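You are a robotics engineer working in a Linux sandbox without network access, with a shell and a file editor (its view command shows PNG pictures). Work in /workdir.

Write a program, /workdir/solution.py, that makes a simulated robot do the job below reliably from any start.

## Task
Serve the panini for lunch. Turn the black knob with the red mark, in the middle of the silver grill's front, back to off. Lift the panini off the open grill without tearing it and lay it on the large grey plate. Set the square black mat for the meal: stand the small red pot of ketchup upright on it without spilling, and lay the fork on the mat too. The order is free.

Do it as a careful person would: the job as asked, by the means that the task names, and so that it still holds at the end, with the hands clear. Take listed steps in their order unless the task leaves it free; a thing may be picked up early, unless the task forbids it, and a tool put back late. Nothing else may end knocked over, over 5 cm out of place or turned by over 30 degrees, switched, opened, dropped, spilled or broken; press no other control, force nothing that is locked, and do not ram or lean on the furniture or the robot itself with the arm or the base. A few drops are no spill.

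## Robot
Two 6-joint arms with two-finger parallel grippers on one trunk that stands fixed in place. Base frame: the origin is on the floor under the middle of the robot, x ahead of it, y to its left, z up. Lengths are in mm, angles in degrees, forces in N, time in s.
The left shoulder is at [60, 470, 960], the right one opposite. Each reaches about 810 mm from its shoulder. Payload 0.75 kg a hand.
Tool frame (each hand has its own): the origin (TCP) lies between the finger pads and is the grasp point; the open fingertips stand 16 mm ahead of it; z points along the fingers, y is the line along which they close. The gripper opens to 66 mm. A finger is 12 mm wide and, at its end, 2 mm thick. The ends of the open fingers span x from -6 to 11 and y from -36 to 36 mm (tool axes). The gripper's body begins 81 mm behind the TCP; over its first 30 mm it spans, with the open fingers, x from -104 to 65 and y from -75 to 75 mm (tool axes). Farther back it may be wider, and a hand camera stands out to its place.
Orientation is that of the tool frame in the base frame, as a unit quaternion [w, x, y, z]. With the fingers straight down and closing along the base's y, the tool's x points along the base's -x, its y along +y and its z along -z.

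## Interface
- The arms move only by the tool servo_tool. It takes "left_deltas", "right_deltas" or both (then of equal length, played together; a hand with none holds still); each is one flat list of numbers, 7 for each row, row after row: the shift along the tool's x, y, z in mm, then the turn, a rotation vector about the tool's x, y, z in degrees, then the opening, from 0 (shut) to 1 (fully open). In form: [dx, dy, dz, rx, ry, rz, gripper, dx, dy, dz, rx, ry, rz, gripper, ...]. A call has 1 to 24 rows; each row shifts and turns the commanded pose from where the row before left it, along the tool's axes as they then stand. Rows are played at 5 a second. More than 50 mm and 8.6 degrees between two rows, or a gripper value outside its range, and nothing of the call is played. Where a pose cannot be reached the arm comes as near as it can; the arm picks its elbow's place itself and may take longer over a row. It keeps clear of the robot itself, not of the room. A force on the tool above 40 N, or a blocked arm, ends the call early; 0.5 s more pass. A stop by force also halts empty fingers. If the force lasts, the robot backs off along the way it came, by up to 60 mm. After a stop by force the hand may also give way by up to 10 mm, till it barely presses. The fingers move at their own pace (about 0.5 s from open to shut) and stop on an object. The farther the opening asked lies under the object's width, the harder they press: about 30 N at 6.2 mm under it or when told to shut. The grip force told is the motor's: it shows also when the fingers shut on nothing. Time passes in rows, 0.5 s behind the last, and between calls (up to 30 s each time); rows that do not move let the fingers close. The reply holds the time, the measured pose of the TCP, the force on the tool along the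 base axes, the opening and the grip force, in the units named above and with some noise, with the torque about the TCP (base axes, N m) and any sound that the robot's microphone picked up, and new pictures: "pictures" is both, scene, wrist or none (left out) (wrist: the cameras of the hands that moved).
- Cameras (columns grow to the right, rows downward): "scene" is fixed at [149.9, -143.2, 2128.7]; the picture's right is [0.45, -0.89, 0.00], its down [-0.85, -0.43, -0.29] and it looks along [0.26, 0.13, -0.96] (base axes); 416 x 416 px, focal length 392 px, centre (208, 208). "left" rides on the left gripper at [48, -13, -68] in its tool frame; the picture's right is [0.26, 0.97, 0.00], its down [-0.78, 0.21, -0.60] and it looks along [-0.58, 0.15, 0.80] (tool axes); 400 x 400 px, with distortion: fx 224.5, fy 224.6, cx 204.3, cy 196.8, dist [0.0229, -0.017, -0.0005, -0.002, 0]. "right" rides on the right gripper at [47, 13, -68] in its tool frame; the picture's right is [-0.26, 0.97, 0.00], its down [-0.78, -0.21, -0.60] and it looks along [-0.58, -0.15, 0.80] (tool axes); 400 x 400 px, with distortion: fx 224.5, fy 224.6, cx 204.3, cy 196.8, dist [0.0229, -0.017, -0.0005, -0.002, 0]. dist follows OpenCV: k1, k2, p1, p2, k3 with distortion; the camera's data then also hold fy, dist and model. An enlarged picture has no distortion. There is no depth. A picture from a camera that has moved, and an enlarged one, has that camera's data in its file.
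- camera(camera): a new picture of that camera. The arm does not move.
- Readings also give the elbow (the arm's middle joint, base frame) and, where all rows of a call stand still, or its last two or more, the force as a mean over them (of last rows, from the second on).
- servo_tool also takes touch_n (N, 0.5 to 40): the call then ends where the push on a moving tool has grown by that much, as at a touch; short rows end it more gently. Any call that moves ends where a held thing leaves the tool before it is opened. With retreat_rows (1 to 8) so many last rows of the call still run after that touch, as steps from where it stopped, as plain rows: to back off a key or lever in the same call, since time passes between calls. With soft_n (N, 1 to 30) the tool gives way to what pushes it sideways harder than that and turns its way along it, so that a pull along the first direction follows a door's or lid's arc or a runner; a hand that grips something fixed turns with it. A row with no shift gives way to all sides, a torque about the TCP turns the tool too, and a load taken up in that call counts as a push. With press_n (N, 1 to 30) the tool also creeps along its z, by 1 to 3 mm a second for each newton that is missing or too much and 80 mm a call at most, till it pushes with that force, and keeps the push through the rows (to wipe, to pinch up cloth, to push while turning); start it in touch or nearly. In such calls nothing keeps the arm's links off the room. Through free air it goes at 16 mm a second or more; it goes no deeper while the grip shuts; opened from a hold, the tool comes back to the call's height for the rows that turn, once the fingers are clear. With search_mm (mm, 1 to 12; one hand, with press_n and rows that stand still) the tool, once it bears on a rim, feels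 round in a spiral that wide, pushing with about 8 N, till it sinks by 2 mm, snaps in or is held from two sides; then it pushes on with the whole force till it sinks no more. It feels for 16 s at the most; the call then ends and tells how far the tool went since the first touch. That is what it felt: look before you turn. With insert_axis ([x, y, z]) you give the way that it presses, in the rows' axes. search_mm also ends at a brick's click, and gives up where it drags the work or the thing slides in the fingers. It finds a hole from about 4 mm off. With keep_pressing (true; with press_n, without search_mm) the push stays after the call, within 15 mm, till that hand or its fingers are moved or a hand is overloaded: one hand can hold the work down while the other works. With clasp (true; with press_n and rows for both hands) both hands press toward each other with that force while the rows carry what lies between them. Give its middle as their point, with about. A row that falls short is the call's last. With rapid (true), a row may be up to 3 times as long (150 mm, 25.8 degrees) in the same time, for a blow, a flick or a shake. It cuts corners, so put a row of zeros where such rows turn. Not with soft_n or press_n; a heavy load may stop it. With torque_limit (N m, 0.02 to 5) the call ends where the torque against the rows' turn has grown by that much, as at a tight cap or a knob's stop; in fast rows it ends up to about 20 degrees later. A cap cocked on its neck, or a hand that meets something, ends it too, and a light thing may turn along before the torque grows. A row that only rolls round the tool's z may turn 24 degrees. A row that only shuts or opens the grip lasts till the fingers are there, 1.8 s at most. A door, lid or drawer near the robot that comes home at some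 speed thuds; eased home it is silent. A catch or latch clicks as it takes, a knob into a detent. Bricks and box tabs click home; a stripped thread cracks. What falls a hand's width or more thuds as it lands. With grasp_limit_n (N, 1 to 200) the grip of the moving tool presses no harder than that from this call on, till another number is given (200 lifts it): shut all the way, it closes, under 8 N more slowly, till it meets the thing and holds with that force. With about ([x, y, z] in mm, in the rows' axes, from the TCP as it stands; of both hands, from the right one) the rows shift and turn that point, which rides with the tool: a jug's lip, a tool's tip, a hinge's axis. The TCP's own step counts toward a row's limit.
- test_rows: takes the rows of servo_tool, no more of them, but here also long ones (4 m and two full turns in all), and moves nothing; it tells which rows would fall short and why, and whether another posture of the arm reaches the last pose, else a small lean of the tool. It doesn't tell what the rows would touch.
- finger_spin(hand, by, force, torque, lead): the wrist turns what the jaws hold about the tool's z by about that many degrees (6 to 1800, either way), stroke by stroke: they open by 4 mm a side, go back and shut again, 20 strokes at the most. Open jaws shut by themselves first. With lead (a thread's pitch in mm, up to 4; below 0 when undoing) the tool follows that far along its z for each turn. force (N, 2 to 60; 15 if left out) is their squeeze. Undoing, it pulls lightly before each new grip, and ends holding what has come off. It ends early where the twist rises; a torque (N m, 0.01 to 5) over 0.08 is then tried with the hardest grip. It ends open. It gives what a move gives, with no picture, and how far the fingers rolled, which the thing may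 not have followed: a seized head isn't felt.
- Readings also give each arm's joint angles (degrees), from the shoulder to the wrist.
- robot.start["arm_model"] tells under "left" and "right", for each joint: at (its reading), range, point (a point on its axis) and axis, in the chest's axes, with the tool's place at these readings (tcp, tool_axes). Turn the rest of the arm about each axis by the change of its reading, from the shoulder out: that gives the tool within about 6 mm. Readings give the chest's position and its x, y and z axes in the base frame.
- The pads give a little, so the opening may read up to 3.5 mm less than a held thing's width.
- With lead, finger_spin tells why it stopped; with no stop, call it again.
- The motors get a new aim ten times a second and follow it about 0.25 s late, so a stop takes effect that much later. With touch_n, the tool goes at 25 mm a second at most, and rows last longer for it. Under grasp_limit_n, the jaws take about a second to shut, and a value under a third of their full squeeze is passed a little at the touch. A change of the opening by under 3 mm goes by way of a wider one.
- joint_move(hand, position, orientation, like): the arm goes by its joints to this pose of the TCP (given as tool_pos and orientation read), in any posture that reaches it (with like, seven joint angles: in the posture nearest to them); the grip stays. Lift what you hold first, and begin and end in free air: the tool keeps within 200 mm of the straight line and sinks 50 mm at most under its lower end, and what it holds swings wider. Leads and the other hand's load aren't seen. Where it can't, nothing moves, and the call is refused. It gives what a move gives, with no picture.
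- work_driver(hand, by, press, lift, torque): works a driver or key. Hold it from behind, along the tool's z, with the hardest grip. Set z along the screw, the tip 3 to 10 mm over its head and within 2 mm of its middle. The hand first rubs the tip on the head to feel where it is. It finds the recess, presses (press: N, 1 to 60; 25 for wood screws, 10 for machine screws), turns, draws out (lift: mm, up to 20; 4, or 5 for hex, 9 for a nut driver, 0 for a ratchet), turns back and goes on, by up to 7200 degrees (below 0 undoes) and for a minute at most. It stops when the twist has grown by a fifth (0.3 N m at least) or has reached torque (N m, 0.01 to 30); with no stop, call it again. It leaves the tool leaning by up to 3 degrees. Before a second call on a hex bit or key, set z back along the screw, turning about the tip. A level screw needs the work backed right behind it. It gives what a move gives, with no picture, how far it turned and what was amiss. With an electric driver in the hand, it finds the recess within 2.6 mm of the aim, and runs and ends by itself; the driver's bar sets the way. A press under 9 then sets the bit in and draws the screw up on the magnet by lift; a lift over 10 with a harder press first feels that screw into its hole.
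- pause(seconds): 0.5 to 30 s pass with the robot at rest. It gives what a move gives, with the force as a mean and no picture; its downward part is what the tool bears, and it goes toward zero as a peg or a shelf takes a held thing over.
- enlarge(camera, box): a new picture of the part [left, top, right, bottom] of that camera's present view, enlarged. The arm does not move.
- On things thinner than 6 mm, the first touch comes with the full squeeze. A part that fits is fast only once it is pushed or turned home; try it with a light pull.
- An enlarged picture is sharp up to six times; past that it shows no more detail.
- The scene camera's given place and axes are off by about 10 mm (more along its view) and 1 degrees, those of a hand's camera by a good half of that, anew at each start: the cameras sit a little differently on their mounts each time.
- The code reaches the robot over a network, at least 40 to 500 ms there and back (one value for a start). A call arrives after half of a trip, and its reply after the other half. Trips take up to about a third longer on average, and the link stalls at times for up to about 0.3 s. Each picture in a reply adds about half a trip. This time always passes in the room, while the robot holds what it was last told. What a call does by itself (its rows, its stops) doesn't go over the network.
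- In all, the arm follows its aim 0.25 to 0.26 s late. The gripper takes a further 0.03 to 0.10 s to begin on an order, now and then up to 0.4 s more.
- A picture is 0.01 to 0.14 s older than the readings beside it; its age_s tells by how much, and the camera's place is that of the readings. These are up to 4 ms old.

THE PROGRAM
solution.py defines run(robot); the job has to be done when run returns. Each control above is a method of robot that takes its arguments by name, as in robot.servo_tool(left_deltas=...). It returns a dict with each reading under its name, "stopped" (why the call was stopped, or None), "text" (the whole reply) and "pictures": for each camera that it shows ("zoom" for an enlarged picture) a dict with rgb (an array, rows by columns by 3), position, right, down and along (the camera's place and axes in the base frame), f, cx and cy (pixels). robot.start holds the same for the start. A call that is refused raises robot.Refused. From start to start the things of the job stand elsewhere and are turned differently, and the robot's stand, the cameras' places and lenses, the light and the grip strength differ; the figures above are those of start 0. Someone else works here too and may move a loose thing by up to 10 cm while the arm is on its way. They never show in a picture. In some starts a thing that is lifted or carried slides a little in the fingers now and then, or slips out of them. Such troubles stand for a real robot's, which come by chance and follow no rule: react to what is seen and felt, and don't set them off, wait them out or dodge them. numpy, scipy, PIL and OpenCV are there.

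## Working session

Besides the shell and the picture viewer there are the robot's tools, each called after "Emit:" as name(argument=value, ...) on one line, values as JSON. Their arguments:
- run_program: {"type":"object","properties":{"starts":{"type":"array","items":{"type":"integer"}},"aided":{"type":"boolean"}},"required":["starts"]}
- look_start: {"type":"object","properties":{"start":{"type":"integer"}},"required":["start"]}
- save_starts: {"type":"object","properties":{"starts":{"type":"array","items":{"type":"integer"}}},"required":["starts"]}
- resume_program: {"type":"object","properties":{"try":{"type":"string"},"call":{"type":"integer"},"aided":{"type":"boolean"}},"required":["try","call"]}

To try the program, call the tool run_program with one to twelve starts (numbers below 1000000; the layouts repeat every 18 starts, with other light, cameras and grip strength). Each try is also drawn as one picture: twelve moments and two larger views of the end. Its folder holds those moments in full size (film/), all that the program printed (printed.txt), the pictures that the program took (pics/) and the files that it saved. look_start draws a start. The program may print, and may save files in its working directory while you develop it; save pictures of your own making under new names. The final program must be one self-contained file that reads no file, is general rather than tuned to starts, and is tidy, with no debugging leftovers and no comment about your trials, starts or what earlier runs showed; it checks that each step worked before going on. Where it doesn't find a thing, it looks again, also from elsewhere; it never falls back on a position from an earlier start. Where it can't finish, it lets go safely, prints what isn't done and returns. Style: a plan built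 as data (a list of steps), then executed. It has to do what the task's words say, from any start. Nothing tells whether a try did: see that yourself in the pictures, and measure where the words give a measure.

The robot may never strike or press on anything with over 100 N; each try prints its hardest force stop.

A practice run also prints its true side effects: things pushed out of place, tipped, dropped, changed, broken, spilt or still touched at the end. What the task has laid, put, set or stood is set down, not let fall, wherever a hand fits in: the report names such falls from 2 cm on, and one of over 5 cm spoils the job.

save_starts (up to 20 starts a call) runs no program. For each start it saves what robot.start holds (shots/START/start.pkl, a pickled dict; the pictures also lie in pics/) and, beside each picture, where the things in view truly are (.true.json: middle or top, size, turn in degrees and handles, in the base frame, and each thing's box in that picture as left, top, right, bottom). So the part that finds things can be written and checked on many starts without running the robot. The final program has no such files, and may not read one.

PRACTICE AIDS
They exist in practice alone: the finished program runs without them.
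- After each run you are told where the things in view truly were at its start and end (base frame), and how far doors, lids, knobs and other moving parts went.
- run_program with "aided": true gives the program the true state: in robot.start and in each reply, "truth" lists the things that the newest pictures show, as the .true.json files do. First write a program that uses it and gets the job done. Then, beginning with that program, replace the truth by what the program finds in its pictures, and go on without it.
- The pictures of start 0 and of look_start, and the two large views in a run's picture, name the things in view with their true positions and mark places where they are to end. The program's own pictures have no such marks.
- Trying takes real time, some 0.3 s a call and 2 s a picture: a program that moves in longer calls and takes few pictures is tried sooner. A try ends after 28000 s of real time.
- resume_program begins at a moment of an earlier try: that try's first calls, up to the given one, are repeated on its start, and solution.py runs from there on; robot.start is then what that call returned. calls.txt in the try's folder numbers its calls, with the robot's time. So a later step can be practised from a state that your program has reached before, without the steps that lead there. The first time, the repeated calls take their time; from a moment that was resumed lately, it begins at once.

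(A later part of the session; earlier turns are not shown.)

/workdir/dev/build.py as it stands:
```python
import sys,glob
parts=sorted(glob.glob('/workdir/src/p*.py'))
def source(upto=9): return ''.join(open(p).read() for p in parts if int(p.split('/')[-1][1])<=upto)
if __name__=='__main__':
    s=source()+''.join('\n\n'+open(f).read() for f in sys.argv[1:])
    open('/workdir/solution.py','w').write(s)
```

```bash
cd /workdir; cut -c1-190 runs/020_start21/log.txt
```

```text
  1   2.0 l park:603 [ 200.  680. 1190.   50.   90.    0.] off [-0.2 -0.7 -1. ] w 65.8/66 g 0.2 F [ -4. -10. -10.] 
  2   5.2 r park:603 [ 200. -680. 1190.  -50.   90.    0.] off [3.  2.7 2.6] w 66.2/66 g 0.1 F [-5.  7. -9.] 
 12   5.2    SEE#0 GRILL scene 0.94 [ 743.3 -300.3 1004.1    0.4] from [ 540.    0. 1004.    0.] offs [  0.    0.  -12.7  -0.3  -0.    0. ] 0.2s
 12   5.2    SEE#1 PANINI scene 0.96 [ 709.3 -365.4 1004.   -46.9] from [ 540.    0. 1004.    0.] offs [-0.  -0.1 -2.9  0.2 -0.   0. ] 0.7s
 12   5.2    SEE#2 MAT scene 1.00 [575.8 176.1 916.1   3.8] from [540.   0. 916.   0.] offs [-0.  -0.  -9.3 -0.  -0.2 -0. ] 0.2s
 12   5.2    SEE#3 PLATE scene 0.90 [ 383.7 -173.4  917.     0. ] from [540.   0. 917.   0.] offs [-0.  -0.   4.1  0.1 -0.4 -0. ] 0.0s
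 12   5.2    SEE#4 POT scene 0.96 [317.9 212.  910.1   0. ] from [540.   0. 910.   0.] offs [ -0.2  -0.  -16.3  -0.   -0.5  -0. ] 0.2s
 12   5.2    SEE#5 FORK scene 0.98 [480.  474.  910.   35.5] from [540.   0. 910.   0.] offs [0. 0. 0. 0. 0. 0.] 3.8s
 13  15.5 r turn_knob_off:821 [ 518. -342. 1189.   16.   65.    0.] off [-0.1 -1.7 -0. ] w 66.2/66 g 0.1 F [-15.  -4. -12.] 
 16  17.5    SEE#6 GRILL_FRONT hand 0.80 [ 749.1 -306.2 1004.2   -5. ] from [ 743. -300. 1004.    0.] offs [ 0.8 -0.2  0.5 -2.7 -1.4 -0.1] 0.1s
 17  19.7 r turn_knob_off:823 [ 503. -284. 1046.   -5.   48.   -0.] off [-0.6 -0.8  1.3] w 66.2/66 g 0.1 F [2. 0. 6.] 
 19  20.9    SEE#7 GRILL_FRONT hand 0.72 [ 758.6 -324.2 1003.8   -6.7] from [ 749. -306. 1004.   -5.] offs [ 0.7 -0.  -0.3 -3.4 -0.1 -0.5] 0.1s
 20  22.7 r read_knob:799 [ 574. -302. 1000.   -7.   48.   -0.] off [-1.1 -0.8  1.8] w 66.2/66 g 0.1 F [-12.  -5.  -1.] 
 22  23.8    SEE#8 GRILL_FRONT hand 0.83 [ 758.7 -322.5 1005.    -4.6] from [ 759. -324. 1004.   -7.] offs [ 0.3  0.4 -1.  -3.1  0.5 -1.7] 0.2s
 22  23.8    KNOB 68.6
 23  26.4 r turn_knob_off:831 [ 584. -305.  972.  -23.   45.  -30.] off [-0.9  0.9  2.9] w 56.1/56 g 0.0 F [-13.  -8.  -2.] 
 24  27.9 r turn_knob_off:832 [ 618. -307.  966.  -23.   45.  -30.] off [-1.2 -1.7  1.6] w 56.1/56 g 0.0 F [-14.  -6.  -1.] 
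 25  29.9 r turn_knob_off:833 [ 618. -307.  966.  -23.   45.  -30.] off [-0.4 -1.   1.3] w 36.8/0 g 12.8 F [-16.  -7.   0.] 
 26  33.4 r turn_knob_off:836 [ 618. -304.  964.  -39.   31.  -64.] off [-1.2 -1.2  3.4] w 36.8/0 g 13.0 F [-13.  -8.   3.] 
 27  34.6 r turn_knob_off:837 [ 618. -304.  964.  -39.   31.  -64.] off [-0.5  0.3  3.9] w 56.8/57 g 0.0 F [-11.  -7.   1.] 
 28  35.9 r turn_knob_off:838 [ 595. -285.  982.  -39.   31.  -64.] off [-1.2  2.4 -3.1] w 56.8/57 g 0.0 F [16. 11. -4.] 
 29  39.2 r read_knob:799 [ 574. -307. 1000.   -5.   48.   -0.] off [-1.4 -0.5 -3.7] w 64.9/66 g 0.0 F [13.  7. -2.] 
 31  40.3    SEE#9 GRILL_FRONT hand 0.86 [ 759.3 -325.  1004.4   -4.5] from [ 759. -322. 1004.   -5.] offs [ 0.1  0.5 -1.2 -3.1  0.9 -2. ] 0.1s
 31  40.3    KNOB 40.6
 32  43.5 r turn_knob_off:831 [ 584. -315.  971.   25.   37.   53.] off [-2.2  0.5 -1. ] w 33.7/34 g 0.1 F [-1.  1.  4.] 
 33  44.9 r turn_knob_off:832 [ 618. -318.  965.   25.   37.   53.] off [0.2 0.2 1.3] w 33.7/34 g 0.1 F [-14.  -2.   0.] 
 34  48.1 r turn_knob_off:833 [ 618. -318.  965.   25.   37.   53.] off [1.8 6.9 6.3] w 9.0/0 g 13.2 F [-3.  6.  3.] 
 35  51.5 r turn_knob_off:836 [ 619. -312.  967.  -12.   47.  -12.] off [2.5 1.2 8.6] w 9.0/0 g 12.3 F [-12.  -5.   1.] 
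 36  52.8 r turn_knob_off:837 [ 619. -312.  967.  -12.   47.  -12.] off [2.4 0.6 6.3] w 28.6/29 g 0.1 F [-5. -4.  2.] 
 37  54.0 r turn_knob_off:838 [ 596. -307.  992.  -12.   47.  -12.] off [ 0.6  1.4 -3.8] w 28.7/29 g 0.2 F [18.  7. -2.] 
 38  55.5 r read_knob:799 [ 574. -310. 1000.   -4.   48.    0.] off [-0.5  1.8 -3.3] w 65.9/66 g 0.0 F [16.  9. -1.] 
 40  56.6    SEE#10 GRILL_FRONT hand 0.85 [ 759.4 -327.4 1004.2   -4.7] from [ 759. -325. 1004.   -4.] offs [-0.   0.6 -1.3 -3.2  1.1 -2.1] 0.2s
 40  56.6    KNOB -9.3
 41  58.4 r turn_knob_off:840 [ 534. -306. 1045.   -4.   48.    0.] off [ 0.7  0.4 -2.4] w 65.9/66 g 0.1 F [14.  7.  0.] 
 42  62.0 r park:603 [ 200. -680. 1190.  -50.   90.    0.] off [ 0.3 -1.3 -2.1] w 65.9/66 g 0.0 F [ -5.   7. -11.] 
 52  62.0    SEE#11 PANINI scene 0.96 [ 709.3 -365.6 1004.   -46.9] from [ 540.    0. 1004.    0.] offs [-0.  -0.1 -2.7  0.2 -0.   0. ] 0.8s
 52  62.0    SEE#12 MAT scene 1.00 [575.9 176.1 916.1   3.8] from [540.   0. 916.   0.] offs [-0.  -0.  -9.4 -0.  -0.2 -0. ] 0.2s
 52  62.0    SEE#13 PLATE scene 0.90 [ 383.2 -173.4  917.     0. ] from [540.   0. 917.   0.] offs [-0.  -0.   4.3  0.1 -0.4 -0. ] 0.0s
 52  62.0    SEE#14 POT scene 0.96 [317.6 212.  910.1   0. ] from [540.   0. 910.   0.] offs [ -0.2  -0.  -16.5  -0.   -0.5  -0. ] 0.2s
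 52  62.0    SEE#15 FORK scene 0.98 [480.  474.  910.   35.5] from [540.   0. 910.   0.] offs [0. 0. 0. 0. 0. 0.] 4.1s
 53  72.5 r serve_panini:890 [ 282. -266. 1144.   42.   70.    0.] off [ 0.8 -2.2 -0.4] w 65.9/66 g 0.1 F [-6. -6. -8.] 
 55  73.7    SEE#16 PLATE hand 0.92 [ 396.3 -185.5  916.9    0. ] from [ 384. -173.  917.    0.] offs [ 0.   0.5 -0.9 -3.7  0.4 -1.8] 0.0s
 56  76.5 r look_at_panini:847 [ 541. -387. 1196.   10.   60.    0.] off [ 0.1 -0.4 -0.7] w 65.9/66 g 0.1 F [-16.  -3. -14.] 
 58  77.6    SEE#17 GRILL_FRONT hand 0.84 [ 750.6 -320.  1003.7   -3.6] from [ 759. -327. 1004.   -5.] offs [-0.1  0.4 -0.7 -3.5  0.1 -2.1] 0.1s
 58  77.6    SEE#18 PANINI hand 0.94 [ 711.2 -388.1 1002.3  -52.9] from [ 709. -366. 1004.  -47.] offs [-0.1  0.4 -0.7 -3.5  0.1 -2.1] 0.1s
 59  80.3 r draw_forward:859 [ 677. -390. 1089.    7.   42.    0.] off [-0.8 -4.   3.4] w 33.1/33 g 0.0 F [-3. -0.  4.] 
 60  82.0 r draw_forward:860 [ 699. -387. 1049.    7.   42.    0.] off [-0.9 -4.4  7.4] w 33.1/33 g 0.0 F [-19.  -3.  -1.] 
 61  85.2 r draw_forward:861 [ 634. -383. 1049.    7.   42.    0.] off [ 0.1 -0.7  6.4] w 33.1/33 g 0.3 F [20.  1.  6.] 
 62  86.5 r draw_forward:862 [ 634. -383. 1089.    7.   42.    0.] off [ 1.1  1.4 -0.7] w 33.1/33 g 0.0 F [ 2.  0. -7.] 
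 63  88.2 r look_at_panini:847 [ 533. -382. 1196.   10.   60.    0.] off [ 4.9  1.4 -1.3] w 65.9/66 g 0.1 F [-4. -1. -8.] 
 65  89.3    SEE#19 GRILL_FRONT hand 0.73 [ 751.  -320.  1003.7   -3.5] from [ 751. -320. 1004.   -4.] offs [-0.2  0.3 -0.6 -3.5 -0.  -2.2] 0.2s
 65  89.3    SEE#20 PANINI hand 0.94 [ 658.4 -374.4 1002.6  -47. ] from [ 711. -388. 1004.  -53.] offs [-0.2  0.3 -0.6 -3.5 -0.  -2.2] 0.1s
 66  94.7 r serve_panini:902 [ 554. -329. 1041.  -23.   10.  -90.] off [-0.  -1.  -0.9] w 65.9/66 g 0.1 F [-1. -2.  4.] 
 68  95.8    SEE#21 GRILL_FRONT hand 0.60 [ 770.4 -334.6 1004.9   -6.6] from [ 751. -320. 1004.   -3.] offs [-0.6  0.1 -0.3 -3.3 -0.4 -2.6] 0.2s
 69  97.2 r serve_panini:905 [ 586. -339. 1039.  -27.   10.  -90.] off [-0.  -0.3 -0.6] w 65.9/66 g 0.0 F [-11.  -8.   1.] 
 70  99.1 r serve_panini:906 [ 635. -364. 1029.  -27.   10.  -90.] off [-1.3 -0.5  0.3] w 65.9/66 g 0.0 F [-13.  -5.   2.] 
 71 104.9 r serve_panini:907 [ 635. -364. 1029.  -27.   10.  -90.] off [ 0.  -0.4 -5.3] w 47.3/0 g 4.9 F [-11.  -5.  -1.] 
 72 106.5 r serve_panini:912 [ 635. -364. 1074.  -27.   10.  -90.] off [  2.8  -0.9 -44.5] w 47.8/0 g 7.5 F [ 11.   7. -27.] 
 73 106.5    SEE#22 PLATE scene 0.85 [ 385.1 -172.9  917.     0. ] from [ 383. -173.  917.    0.] offs [-0.  -0.1  4.9  0.1 -0.5  0. ] 0.0s
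 74 107.8 STOP stopped in row 2 (right hand): the force on the tool passed its limit at 40 N (the readings are from after the stop); the commanded pose is now the measured one
 74 107.8 r serve_panini:915 [ 352. -193. 1044.   10.   35.  -90.] off [ 279.8 -170.5  -12.3] w 47.8/0 g 0.1 F [-14.  -5.   0.] stopped in row 2 (right hand): the force on the tool passed it
 74 107.8 PRINT lay the panini on the plate: the right arm was stopped: stopped in row 2 (right hand): the force on the tool passed its limit at 40 N (the readings are from after the stop); 
 75 109.2 STOP stopped in row 1 (right hand): the force on the tool changed by as much as was asked; the commanded pose now lies on the row's line, as far along as the tool got
 75 109.2 r let_go:1113 [ 632. -364.  925.  -28.   14.  -93.] off [  1.   -0.2 103.5] w 38.1/0 g 4.0 F [-12.  -4.  -1.] stopped in row 1 (right hand): the force on the tool changed by as muc
 76 110.4 r let_go:1114 [ 633. -364. 1028.  -28.   14.  -93.] off [ 0.8 -0.2  2.2] w 58.2/58 g 0.0 F [-10.  -4.  -1.] 
 77 112.1 r let_go:1115 [ 590. -341. 1040.  -28.   14.  -93.] off [2.2 0.4 9.3] w 58.2/58 g 0.0 F [15.  8. -4.] 
 78 113.3 r let_go:1116 [ 590. -341. 1100.  -28.   14.  -93.] off [3.  1.5 8.5] w 58.2/58 g 0.2 F [ 2. -0. -7.] 
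 79 117.4 r park:603 [ 200. -680. 1190.  -50.   90.    0.] off [ 0.5 -1.9  0.3] w 64.2/66 g 0.0 F [ -4.   7. -12.] 
 89 117.4    SEE#23 PANINI scene 0.96 [ 650.7 -356.4 1004.   -39. ] from [ 540.    0. 1004.    0.] offs [ 0.  -0.  -1.8  0.1  0.   0. ] 0.8s
 89 117.4    SEE#24 MAT scene 1.00 [575.8 176.1 916.1   3.8] from [540.   0. 916.   0.] offs [-0.  -0.  -9.3 -0.  -0.2 -0. ] 0.2s
 89 117.4    SEE#25 PLATE scene 0.90 [ 383.8 -173.1  917.     0. ] from [540.   0. 917.   0.] offs [-0.  -0.   4.3  0.1 -0.4 -0. ] 0.0s
 89 117.4    SEE#26 POT scene 0.96 [317.7 212.1 910.1   0. ] from [540.   0. 910.   0.] offs [ -0.2  -0.  -16.2  -0.   -0.5  -0. ] 0.2s
 89 117.4    SEE#27 FORK scene 0.98 [480.  474.  910.   35.5] from [540.   0. 910.   0.] offs [0. 0. 0. 0. 0. 0.] 4.5s
 90 128.4 r serve_panini:890 [ 291. -274. 1144.   40.   70.    0.] off [-2.3  0.6  6.6] w 64.2/66 g 0.2 F [-6. -6. -7.] 
 93 130.4    SEE#28 PLATE hand 0.94 [ 398.4 -186.5  917.3    0. ] from [ 396. -186.  917.    0.] offs [-0.5  0.  -0.1 -3.5 -0.6 -2.4] 0.0s
 94 133.0 r look_at_panini:847 [ 551. -391. 1196.    9.   60.    0.] off [-2.6 -2.7 -0.5] w 64.2/66 g 0.1 F [-17.  -3. -15.] 
 96 134.1    SEE#29 GRILL_FRONT hand 0.61 [ 752.4 -323.6 1003.9   -4. ] from [ 770. -335. 1004.   -7.] offs [-0.5  0.  -0.  -3.5 -0.6 -2.4] 0.2s
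 96 134.1    SEE#30 PANINI hand 0.94 [ 659.5 -374.6 1003.   -46.5] from [ 651. -356. 1004.  -39.] offs [-0.5  0.  -0.  -3.5 -0.6 -2.4] 0.2s
 97 139.6 r serve_panini:902 [ 555. -328. 1041.  -24.   10.  -90.] off [-1.5 -1.2  0.2] w 64.2/66 g 0.1 F [0. 0. 5.] 
 99 140.7    SEE#31 GRILL_FRONT hand 0.60 [ 763.7 -327.5 1005.4   -3.5] from [ 752. -324. 1004.   -4.] offs [-0.7 -0.1  0.1 -3.4 -0.8 -2.7] 0.2s
100 141.9 r serve_panini:905 [ 580. -340. 1039.  -23.   10.  -90.] off [-2.  -0.1  1.2] w 64.2/66 g 0.1 F [-11.  -6.   2.] 
101 143.8 r serve_panini:906 [ 630. -361. 1029.  -23.   10.  -90.] off [-1.5 -0.7  1.5] w 64.2/66 g 0.1 F [-13.  -5.   1.] 
102 146.6 r serve_panini:907 [ 630. -361. 1029.  -23.   10.  -90.] off [0.1 0.1 1.5] w 34.2/0 g 4.1 F [-6. -3.  4.] 
103 148.2 r serve_panini:912 [ 630. -361. 1074.  -23.   10.  -90.] off [-2.  -2.  -5.3] w 34.1/0 g 2.8 F [  2.   1. -10.] 
104 148.2    SEE#32 PLATE scene 0.85 [ 395.8 -171.3  917.1    0. ] from [ 384. -173.  917.    0.] offs [ -0.1  -0.1 -12.4  -0.1  -0.7  -0. ] 0.0s
105 152.7 r serve_panini:915 [ 366. -192. 1044.    9.   35.  -90.] off [-3.1  1.7 -3.7] w 32.6/0 g 5.1 F [ 1.  2. -9.] 
106 152.7    SEE#33 PLATE scene 0.82 [ 395.5 -173.3  917.1    0. ] from [ 396. -171.  917.    0.] offs [-0.1 -0.  -8.8 -0.2 -0.7 -0. ] 0.0s
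107 154.2 r serve_panini:918 [ 366. -192. 1012.    9.   35.  -90.] off [-3.9  1.1 -3.1] w 32.6/0 g 4.9 F [-0. -0.  5.] 
108 156.2 r serve_panini:919 [ 366. -192.  957.    9.   35.  -90.] off [-2.   1.9  0.7] w 32.5/0 g 4.9 F [-1.  1.  7.] 
109 158.2 r serve_panini:923 [ 373. -191.  967.    9.   35.  -90.] off [-0.8 -0.1 -1.5] w 56.3/56 g 0.2 F [ -2.   2. -10.] 
110 160.6 r serve_panini:925 [ 314. -200.  981.    9.   35.  -90.] off [-2.6 -2.1 -0.3] w 56.5/56 g 0.0 F [ 7. 11. -4.] 
111 162.1 r serve_panini:926 [ 304. -202. 1051.    9.   35.  -90.] off [-1.3  1.3  1. ] w 56.5/56 g 0.1 F [  3.   2. -10.] 
113 170.2 r park:603 [ 200. -680. 1190.  -50.   90.    0.] off [ 0.6  0.8 -1.3] w 65.5/66 g 0.0 F [ -4.   7. -11.] 
123 170.2    SEE#34 PANINI scene 1.00 [ 368.8 -182.5 1003.6  -10.6] from [ 540.    0. 1004.    0.] offs [ 0.3  0.4 62.3 -0.6  0.5  0. ] 0.9s
123 170.2    SEE#35 PANINI scene 0.98 [ 369.6 -183.5  917.   -11. ] from [540.   0. 917.   0.] offs [-0.   0.1  7.2 -0.1  0.1 -0. ] 0.7s
123 170.2    SEE#36 MAT scene 1.00 [575.8 176.1 916.1   3.8] from [540.   0. 916.   0.] offs [-0.  -0.  -9.3 -0.  -0.2 -0. ] 0.2s
123 170.2    SEE#37 PLATE scene 0.87 [ 384.  -173.6  917.     0. ] from [540.   0. 917.   0.] offs [-0.  -0.   4.4  0.1 -0.4 -0. ] 0.0s
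123 170.2    SEE#38 POT scene 0.96 [317.6 212.1 910.1   0. ] from [540.   0. 910.   0.] offs [ -0.2  -0.  -16.5  -0.   -0.5  -0. ] 0.2s
123 170.2    SEE#39 FORK scene 0.98 [480.  474.  910.   35.5] from [540.   0. 910.   0.] offs [0. 0. 0. 0. 0. 0.] 4.1s
124 181.7 l put_on_mat:1057 [ 447.  250. 1160.  -30.   70.    0.] off [-2.8 -1.9 -3.4] w 65.8/66 g 0.0 F [-13.   7.  -9.] 
127 183.7    SEE#40 MAT hand 0.98 [583.8 174.2 916.1   3.1] from [576. 176. 916.   4.] offs [-1.   0.3  0.1  2.7  0.7  1.8] 0.1s
128 186.6 l close_in:1029 [ 369.  473. 1093.    1.   70.    0.] off [ 1.4  0.  -2.9] w 65.8/66 g 0.0 F [13. -0.  8.] 
130 187.7    SEE#41 FORK hand 0.78 [498.  468.  910.   32.6] from [480. 474. 910.  36.] offs [-1.   0.3  0.1  2.7  0.7  1.8] 0.5s
131 191.0 l close_in:1034 [ 426.  422. 1021.   33.   65.    0.] off [ 2.1 -1.3  1.4] w 65.8/66 g 0.0 F [0. 1. 6.] 
133 192.1    SEE#42 FORK hand 0.73 [ 490.   468.   910.  -143.7] from [498. 468. 910.  33.] offs [-1.   0.3  0.1  2.7  0.7  1.8] 0.7s
134 194.6 l close_in:1034 [451. 439. 972.  36.  65.   0.] off [-1.9 -0.8  0.7] w 65.8/66 g 0.1 F [-1. -2.  8.] 
136 195.7    SEE#43 FORK hand 0.67 [ 504.   464.   910.  -141.4] from [490. 468. 910.  36.] offs [-1.   0.3  0.1  2.7  0.7  1.8] 1.1s
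137 198.6 l put_on_mat:1061 [479. 444. 963.  39.  65.   0.] off [-0.2 -1.7  2.9] w 44.1/44 g 0.0 F [-13.   2.  -2.] 
138 200.4 l put_on_mat:1062 [492. 454. 927.  39.  65.   0.] off [-1.2 -0.7  0.5] w 44.1/44 g 0.1 F [ 0. -1.  6.] 
139 201.7 l put_on_mat:1063 [492. 454. 927.  39.  65.   0.] off [-0.3 -0.  -0.1] w 7.2/0 g 33.4 F [-2. -1.  6.] 
140 201.7    SEE#44 MAT scene 1.00 [574.7 176.1 916.1   3.9] from [576. 176. 916.   0.] offs [-0.1  0.  -9.8  0.  -0.2 -0. ] 0.1s
141 203.4 l put_on_mat:1072 [492. 454. 958.  39.  65.   0.] off [-0.9  0.4 -1.2] w 7.2/0 g 33.1 F [  2.  -0. -10.] 
142 206.0 STOP stopped in row 10 (left hand): the held thing left the tool; the commanded pose is now the measured one
142 206.0 l put_on_mat:1073 [564. 248. 958.   3.  65.   0.] off [-32.   92.7  -5.9] w 0.0/0 g 23.5 F [15. -6. -2.] stopped in row 10 (left hand): the held thing left the tool; the commanded 
142 206.0 PRINT lay the fork on the mat: the left arm was stopped: stopped in row 10 (left hand): the held thing left the tool; the commanded pose is now the measured one
143 207.1 l let_go:1114 [532. 341. 952.  19.  66.  -0.] off [-4.4  4.2  4.4] w 20.0/20 g 0.1 F [18. -8.  0.] 
144 208.7 l let_go:1115 [513. 334. 997.  19.  66.  -0.] off [-4.1  5.6 10.2] w 20.0/20 g 0.1 F [  2.   1. -10.] 
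145 210.6 l let_go:1116 [ 513.  334. 1100.   19.   66.   -0.] off [-6.9  5.2 11.1] w 20.0/20 g 0.0 F [-15.   5. -10.] 
146 213.6 l park:603 [ 200.  680. 1190.   50.   90.    0.] off [-12.4   0.1   0.4] w 66.2/66 g 0.1 F [ -5.  -8. -13.] 
156 213.6    SEE#45 PANINI scene 1.00 [ 368.8 -182.5 1003.6  -10.5] from [ 540.    0. 1004.    0.] offs [ 0.3  0.4 62.3 -0.6  0.5  0. ] 1.0s
156 213.6    SEE#46 PANINI scene 0.98 [ 369.6 -183.4  917.   -10.9] from [540.   0. 917.   0.] offs [-0.   0.1  7.1 -0.1  0.1 -0. ] 0.7s
156 213.6    SEE#47 MAT scene 1.00 [575.8 176.1 916.1   3.8] from [540.   0. 916.   0.] offs [-0.  -0.  -9.3 -0.  -0.2 -0. ] 0.2s
156 213.6    SEE#48 PLATE scene 0.87 [ 384.1 -173.   917.     0. ] from [540.   0. 917.   0.] offs [-0.  -0.   4.4  0.1 -0.4 -0. ] 0.0s
156 213.6    SEE#49 POT scene 0.96 [317.6 211.9 910.1   0. ] from [540.   0. 910.   0.] offs [ -0.2   0.  -16.8  -0.   -0.5  -0. ] 0.2s
156 213.6    SEE#50 FORK scene 0.97 [514. 400. 910.  40.] from [540.   0. 910.   0.] offs [0. 0. 0. 0. 0. 0.] 4.0s
157 224.5 l close_in:1029 [ 404.  417. 1093.   -9.   70.    0.] off [-8.5  6.7  7.3] w 66.2/66 g 0.1 F [2. 1. 8.] 
160 226.6    SEE#51 FORK hand 0.82 [524.  392.  910.   32.6] from [514. 400. 910.  40.] offs [-1.   0.3  0.1  2.7  0.7  1.8] 0.8s
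161 230.3 l close_in:1034 [ 452.  346. 1021.   33.   65.    0.] off [-0.8  0.4 -2.2] w 66.2/66 g 0.1 F [ 1. -0.  6.] 
163 231.4    SEE#52 FORK hand 0.73 [522.  398.  910.   35.5] from [524. 392. 910.  33.] offs [-1.   0.3  0.1  2.7  0.7  1.8] 0.4s
164 233.5 l close_in:1034 [482. 370. 972.  36.  65.   0.] off [-1.1  2.3 -1.2] w 66.2/66 g 0.1 F [ 1. -1.  6.] 
166 234.7    SEE#53 FORK hand 0.71 [558.  418.  910.  216.3] from [522. 398. 910.  36.] offs [-1.   0.3  0.1  2.7  0.7  1.8] 0.7s
167 238.7 l close_in:1029 [ 447.  430. 1093.   -6.   70.    0.] off [ 0.1  1.7 -1.2] w 66.2/66 g 0.1 F [16. -2.  7.] 
169 239.8    SEE#54 FORK hand 0.61 [558.  416.  910.   36.3] from [558. 418. 910.  36.] offs [-1.   0.3  0.1  2.7  0.7  1.8] 0.8s
170 243.4 l close_in:1034 [ 489.  366. 1021.   36.   65.    0.] off [-2.5 -1.2  1.7] w 66.2/66 g 0.1 F [ 2. -0.  7.] 
172 244.5    SEE#55 FORK hand 0.65 [ 540.  410.  910. -140.] from [558. 416. 910.  36.] offs [-1.   0.3  0.1  2.7  0.7  1.8] 0.5s
173 246.5 l close_in:1034 [503. 379. 972.  40.  65.   0.] off [-1.7 -0.4  0.6] w 66.2/66 g 0.1 F [ 2. -2.  7.] 
175 247.6    SEE#56 FORK hand 0.66 [ 548.   418.   910.  -139.2] from [540. 410. 910.  40.] offs [-1.   0.3  0.1  2.7  0.7  1.8] 0.6s
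176 249.4 l put_on_mat:1061 [523. 397. 963.  41.  65.   0.] off [-0.5 -0.3  1.4] w 44.1/44 g 0.1 F [-14.   4.  -1.] 
177 251.2 l put_on_mat:1062 [536. 408. 927.  41.  65.   0.] off [-0.5 -0.7  2.1] w 44.1/44 g 0.1 F [ 2. -1.  7.] 
178 252.5 l put_on_mat:1063 [536. 408. 927.  41.  65.   0.] off [-0.6 -0.3  0.4] w 5.6/0 g 33.0 F [-6.  0.  2.] 
179 252.5    SEE#57 MAT scene 1.00 [574.7 175.1 916.1   3.9] from [576. 176. 916.   0.] offs [-0.1 -0.1 -9.7 -0.  -0.2 -0. ] 0.1s
180 254.2 l put_on_mat:1072 [536. 408. 958.  41.  65.   0.] off [ 1.1  0.4 -0.3] w 5.6/0 g 32.5 F [  1.   0. -10.] 
181 257.5 l put_on_mat:1073 [564. 248. 958.   3.  65.   0.] off [0.5 0.1 2.6] w 5.6/0 g 33.1 F [-18.   9.  -4.] 
182 257.5    SEE#58 MAT scene 0.94 [575.3 176.4 916.1   3.8] from [575. 175. 916.   0.] offs [-0.  -0.  -9.2  0.  -0.2 -0. ] 0.1s
183 258.6 l put_on_mat:1072 [564. 248. 958.   3.  65.   0.] off [ 0.8 -0.4  2.7] w 5.6/0 g 32.7 F [-16.   9.  -3.] 
184 259.5 l put_on_mat:1073 [564. 248. 958.   3.  65.   0.] off [ 1.1 -0.6  2.8] w 5.6/0 g 32.9 F [-16.   9.  -3.] 
185 261.1 l put_on_mat:1074 [564. 248. 931.   3.  65.   0.] off [ 0.7 -1.2  2.8] w 5.6/0 g 33.0 F [ 2. -2.  7.] 
186 262.4 l put_on_mat:1075 [564. 248. 931.   3.  65.   0.] off [ 1.  -1.3  1.6] w 23.6/24 g 0.2 F [ 9. -6.  9.] 
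187 263.8 l put_on_mat:1076 [545. 247. 971.   3.  65.   0.] off [-0.9  1.8 -5.6] w 23.6/24 g 0.0 F [ 4. -2. -7.] 
188 264.9 l put_on_mat:1077 [ 545.  247. 1021.    3.   65.    0.] off [ 1.5 -0.8  0.5] w 23.6/24 g 0.0 F [ 2. -0. -9.] 
189 268.9 l park:603 [ 200.  680. 1190.   50.   90.    0.] off [ 1.9 -1.9  1.3] w 66.0/66 g 0.1 F [ -6.  -8. -12.] 
199 268.9    SEE#59 PANINI scene 1.00 [ 368.7 -182.5 1003.6  -10.6] from [ 540.    0. 1004.    0.] offs [ 0.3  0.4 62.4 -0.6  0.5  0. ] 0.9s
199 268.9    SEE#60 PANINI scene 0.98 [ 369.6 -183.5  917.   -11. ] from [540.   0. 917.   0.] offs [-0.   0.1  7.2 -0.1  0.1 -0. ] 1.0s
199 268.9    SEE#61 MAT scene 1.00 [575.3 178.3 916.1   3.8] from [540.   0. 916.   0.] offs [-0.  -0.  -9.4 -0.  -0.2 -0. ] 0.2s
199 268.9    SEE#62 PLATE scene 0.92 [ 383.  -173.5  917.     0. ] from [540.   0. 917.   0.] offs [-0.  -0.   4.1  0.1 -0.4 -0. ] 0.0s
199 268.9    SEE#63 POT scene 0.96 [317.9 212.1 910.1   0. ] from [540.   0. 910.   0.] offs [ -0.2  -0.  -16.3  -0.   -0.5  -0. ] 0.2s
199 268.9    SEE#64 FORK scene 0.94 [542. 246. 910.   3.] from [540.   0. 910.   0.] offs [0. 0. 0. 0. 0. 0.] 5.6s
200 283.0 l close_in:1029 [ 239.  291. 1093.  -45.   70.    0.] off [-0.2  1.3  1.7] w 66.0/66 g 0.0 F [ 3. -2.  7.] 
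202 284.1    SEE#65 POT hand 0.72 [318.  216.  909.9   0. ] from [318. 212. 910.   0.] offs [-1.1  0.6 -0.9  3.1  2.1  1.3] 0.1s
203 286.0 l close_in:1034 [ 242.  264. 1042.  -60.   60.    0.] off [ 2.   0.2 -1.6] w 66.0/66 g 0.1 F [ 7. -8.  5.] 
205 287.1    SEE#66 POT hand 0.77 [316.3 216.8 910.2   0. ] from [318. 216. 910.   0.] offs [-1.2  0.6 -0.9  3.3  2.1  0.6] 0.0s
206 288.4 l close_in:1034 [260. 230. 996. -60.  60.   0.] off [1.5 0.5 0.4] w 66.0/66 g 0.0 F [0. 1. 8.] 
208 289.6    SEE#67 POT hand 0.79 [315.8 216.4 910.8   0. ] from [316. 217. 910.   0.] offs [-1.1  0.5 -0.6  3.2  1.8  0.7] 0.0s
209 291.1 l put_on_mat:1061 [268. 215. 989. -60.  60.   0.] off [ 1.4 -1.2  1. ] w 36.0/36 g 0.0 F [-6. 10. -2.] 
210 293.0 l put_on_mat:1062 [278. 197. 954. -60.  60.   0.] off [ 0.8 -0.6 -0.7] w 36.0/36 g 0.1 F [-0.  1.  8.] 
211 294.2 l put_on_mat:1063 [278. 197. 954. -60.  60.   0.] off [ 0.8 -0.9 -1.2] w 5.8/0 g 33.0 F [-2.  3.  6.] 
212 294.2    SEE#68 MAT scene 1.00 [574.5 178.8 916.1   3.8] from [575. 178. 916.   0.] offs [-0.1 -0.  -9.9  0.  -0.2 -0. ] 0.1s
213 296.6 l put_on_mat:1072 [ 278.  197. 1002.  -60.   60.    0.] off [ 0.4 -0.1 -5.1] w 5.8/0 g 32.8 F [  3.  -2. -13.] 
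214 300.4 l put_on_mat:1073 [ 499.  113. 1002.  -57.   60.    0.] off [-0.5  1.5 -2.3] w 5.8/0 g 33.3 F [-18.  11.  -8.] 
215 300.4    SEE#69 MAT scene 0.91 [565.3 175.7 915.8  93.8] from [574. 179. 916.   0.] offs [ 0.  -0.  27.8 -0.   0.1  0. ] 0.1s
216 301.6 l put_on_mat:1072 [ 499.  113. 1002.  -57.   60.    0.] off [ 0.2  1.4 -1.9] w 5.8/0 g 32.6 F [-17.  11.  -7.] 
217 302.4 l put_on_mat:1073 [ 499.  113. 1002.  -57.   60.    0.] off [ 0.3  1.3 -1.8] w 5.8/0 g 33.1 F [-16.  10.  -6.] 
218 304.7 l put_on_mat:1074 [499. 113. 958. -57.  60.   0.] off [0.1 0.9 1.6] w 5.8/0 g 33.2 F [ 2. -3.  9.] 
219 305.9 l put_on_mat:1075 [499. 113. 958. -57.  60.   0.] off [-0.   0.8 -0.6] w 23.7/24 g 0.0 F [-2.  1.  4.] 
220 307.4 l put_on_mat:1076 [487. 132. 997. -57.  60.   0.] off [-0.4  1.  -2.5] w 23.7/24 g 0.0 F [ 15. -11.  -1.] 
221 308.4 l put_on_mat:1077 [ 487.  132. 1047.  -57.   60.    0.] off [ 2.4  1.8 -0.7] w 23.7/24 g 0.1 F [ 0. -2. -8.] 
222 312.7 l park:603 [ 200.  680. 1190.   50.   90.    0.] off [-3.2 -4.2  2.2] w 65.5/66 g 0.0 F [ -4.  -7. -12.] 
232 312.7    SEE#70 PANINI scene 1.00 [ 368.7 -182.6 1003.6  -10.6] from [ 540.    0. 1004.    0.] offs [ 0.3  0.4 62.5 -0.6  0.5  0. ] 1.0s
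232 312.7    SEE#71 PANINI scene 0.98 [ 369.6 -183.5  916.9  -11. ] from [540.   0. 917.   0.] offs [-0.   0.1  7.2 -0.1  0.1 -0. ] 1.0s
232 312.7    SEE#72 MAT scene 1.00 [575.3 178.3 916.1   3.8] from [540.   0. 916.   0.] offs [-0.  -0.  -9.4 -0.  -0.2 -0. ] 0.2s
232 312.7    SEE#73 PLATE scene 0.92 [ 383.  -173.4  917.     0. ] from [540.   0. 917.   0.] offs [-0.  -0.   4.3  0.1 -0.4 -0. ] 0.0s
232 312.7    SEE#74 POT scene 1.00 [530.9 134.5 910.1   0. ] from [540.   0. 910.   0.] offs [ -0.1  -0.  -16.7   0.1  -0.2  -0. ] 0.2s
232 312.7    SEE#75 FORK scene 0.94 [542. 246. 910.   3.] from [540.   0. 910.   0.] offs [0. 0. 0. 0. 0. 0.] 5.1s
232 312.7 PRINT The panini is served.
```

View /workdir/runs/020_start21/film.png

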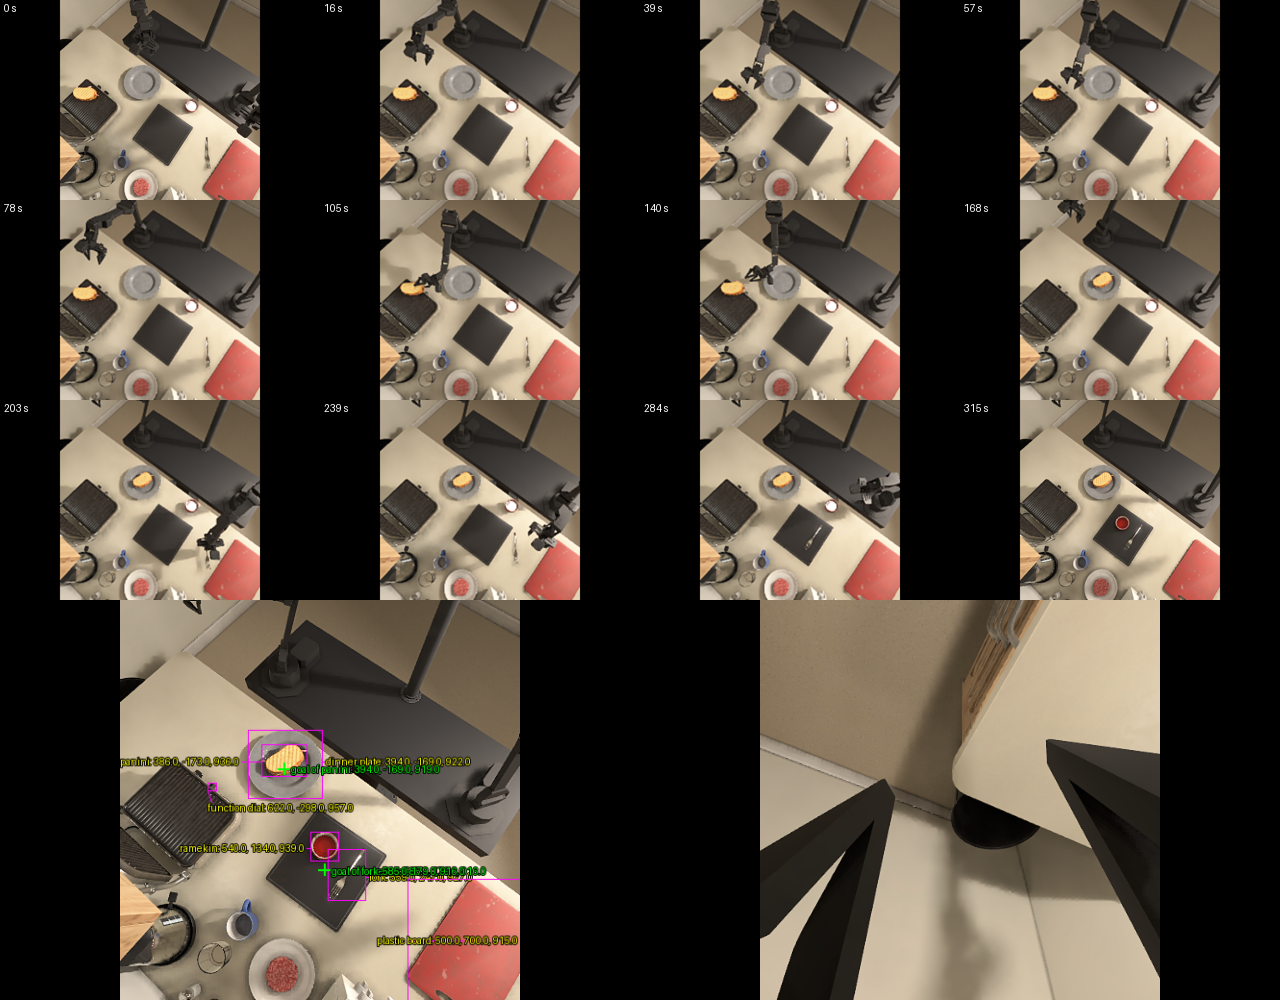

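```bash
cd /workdir && python dev/seen.py 020_start21 6 7 8 10 17 20 21 31 42 43 53 56
```

```text
(no output)
```

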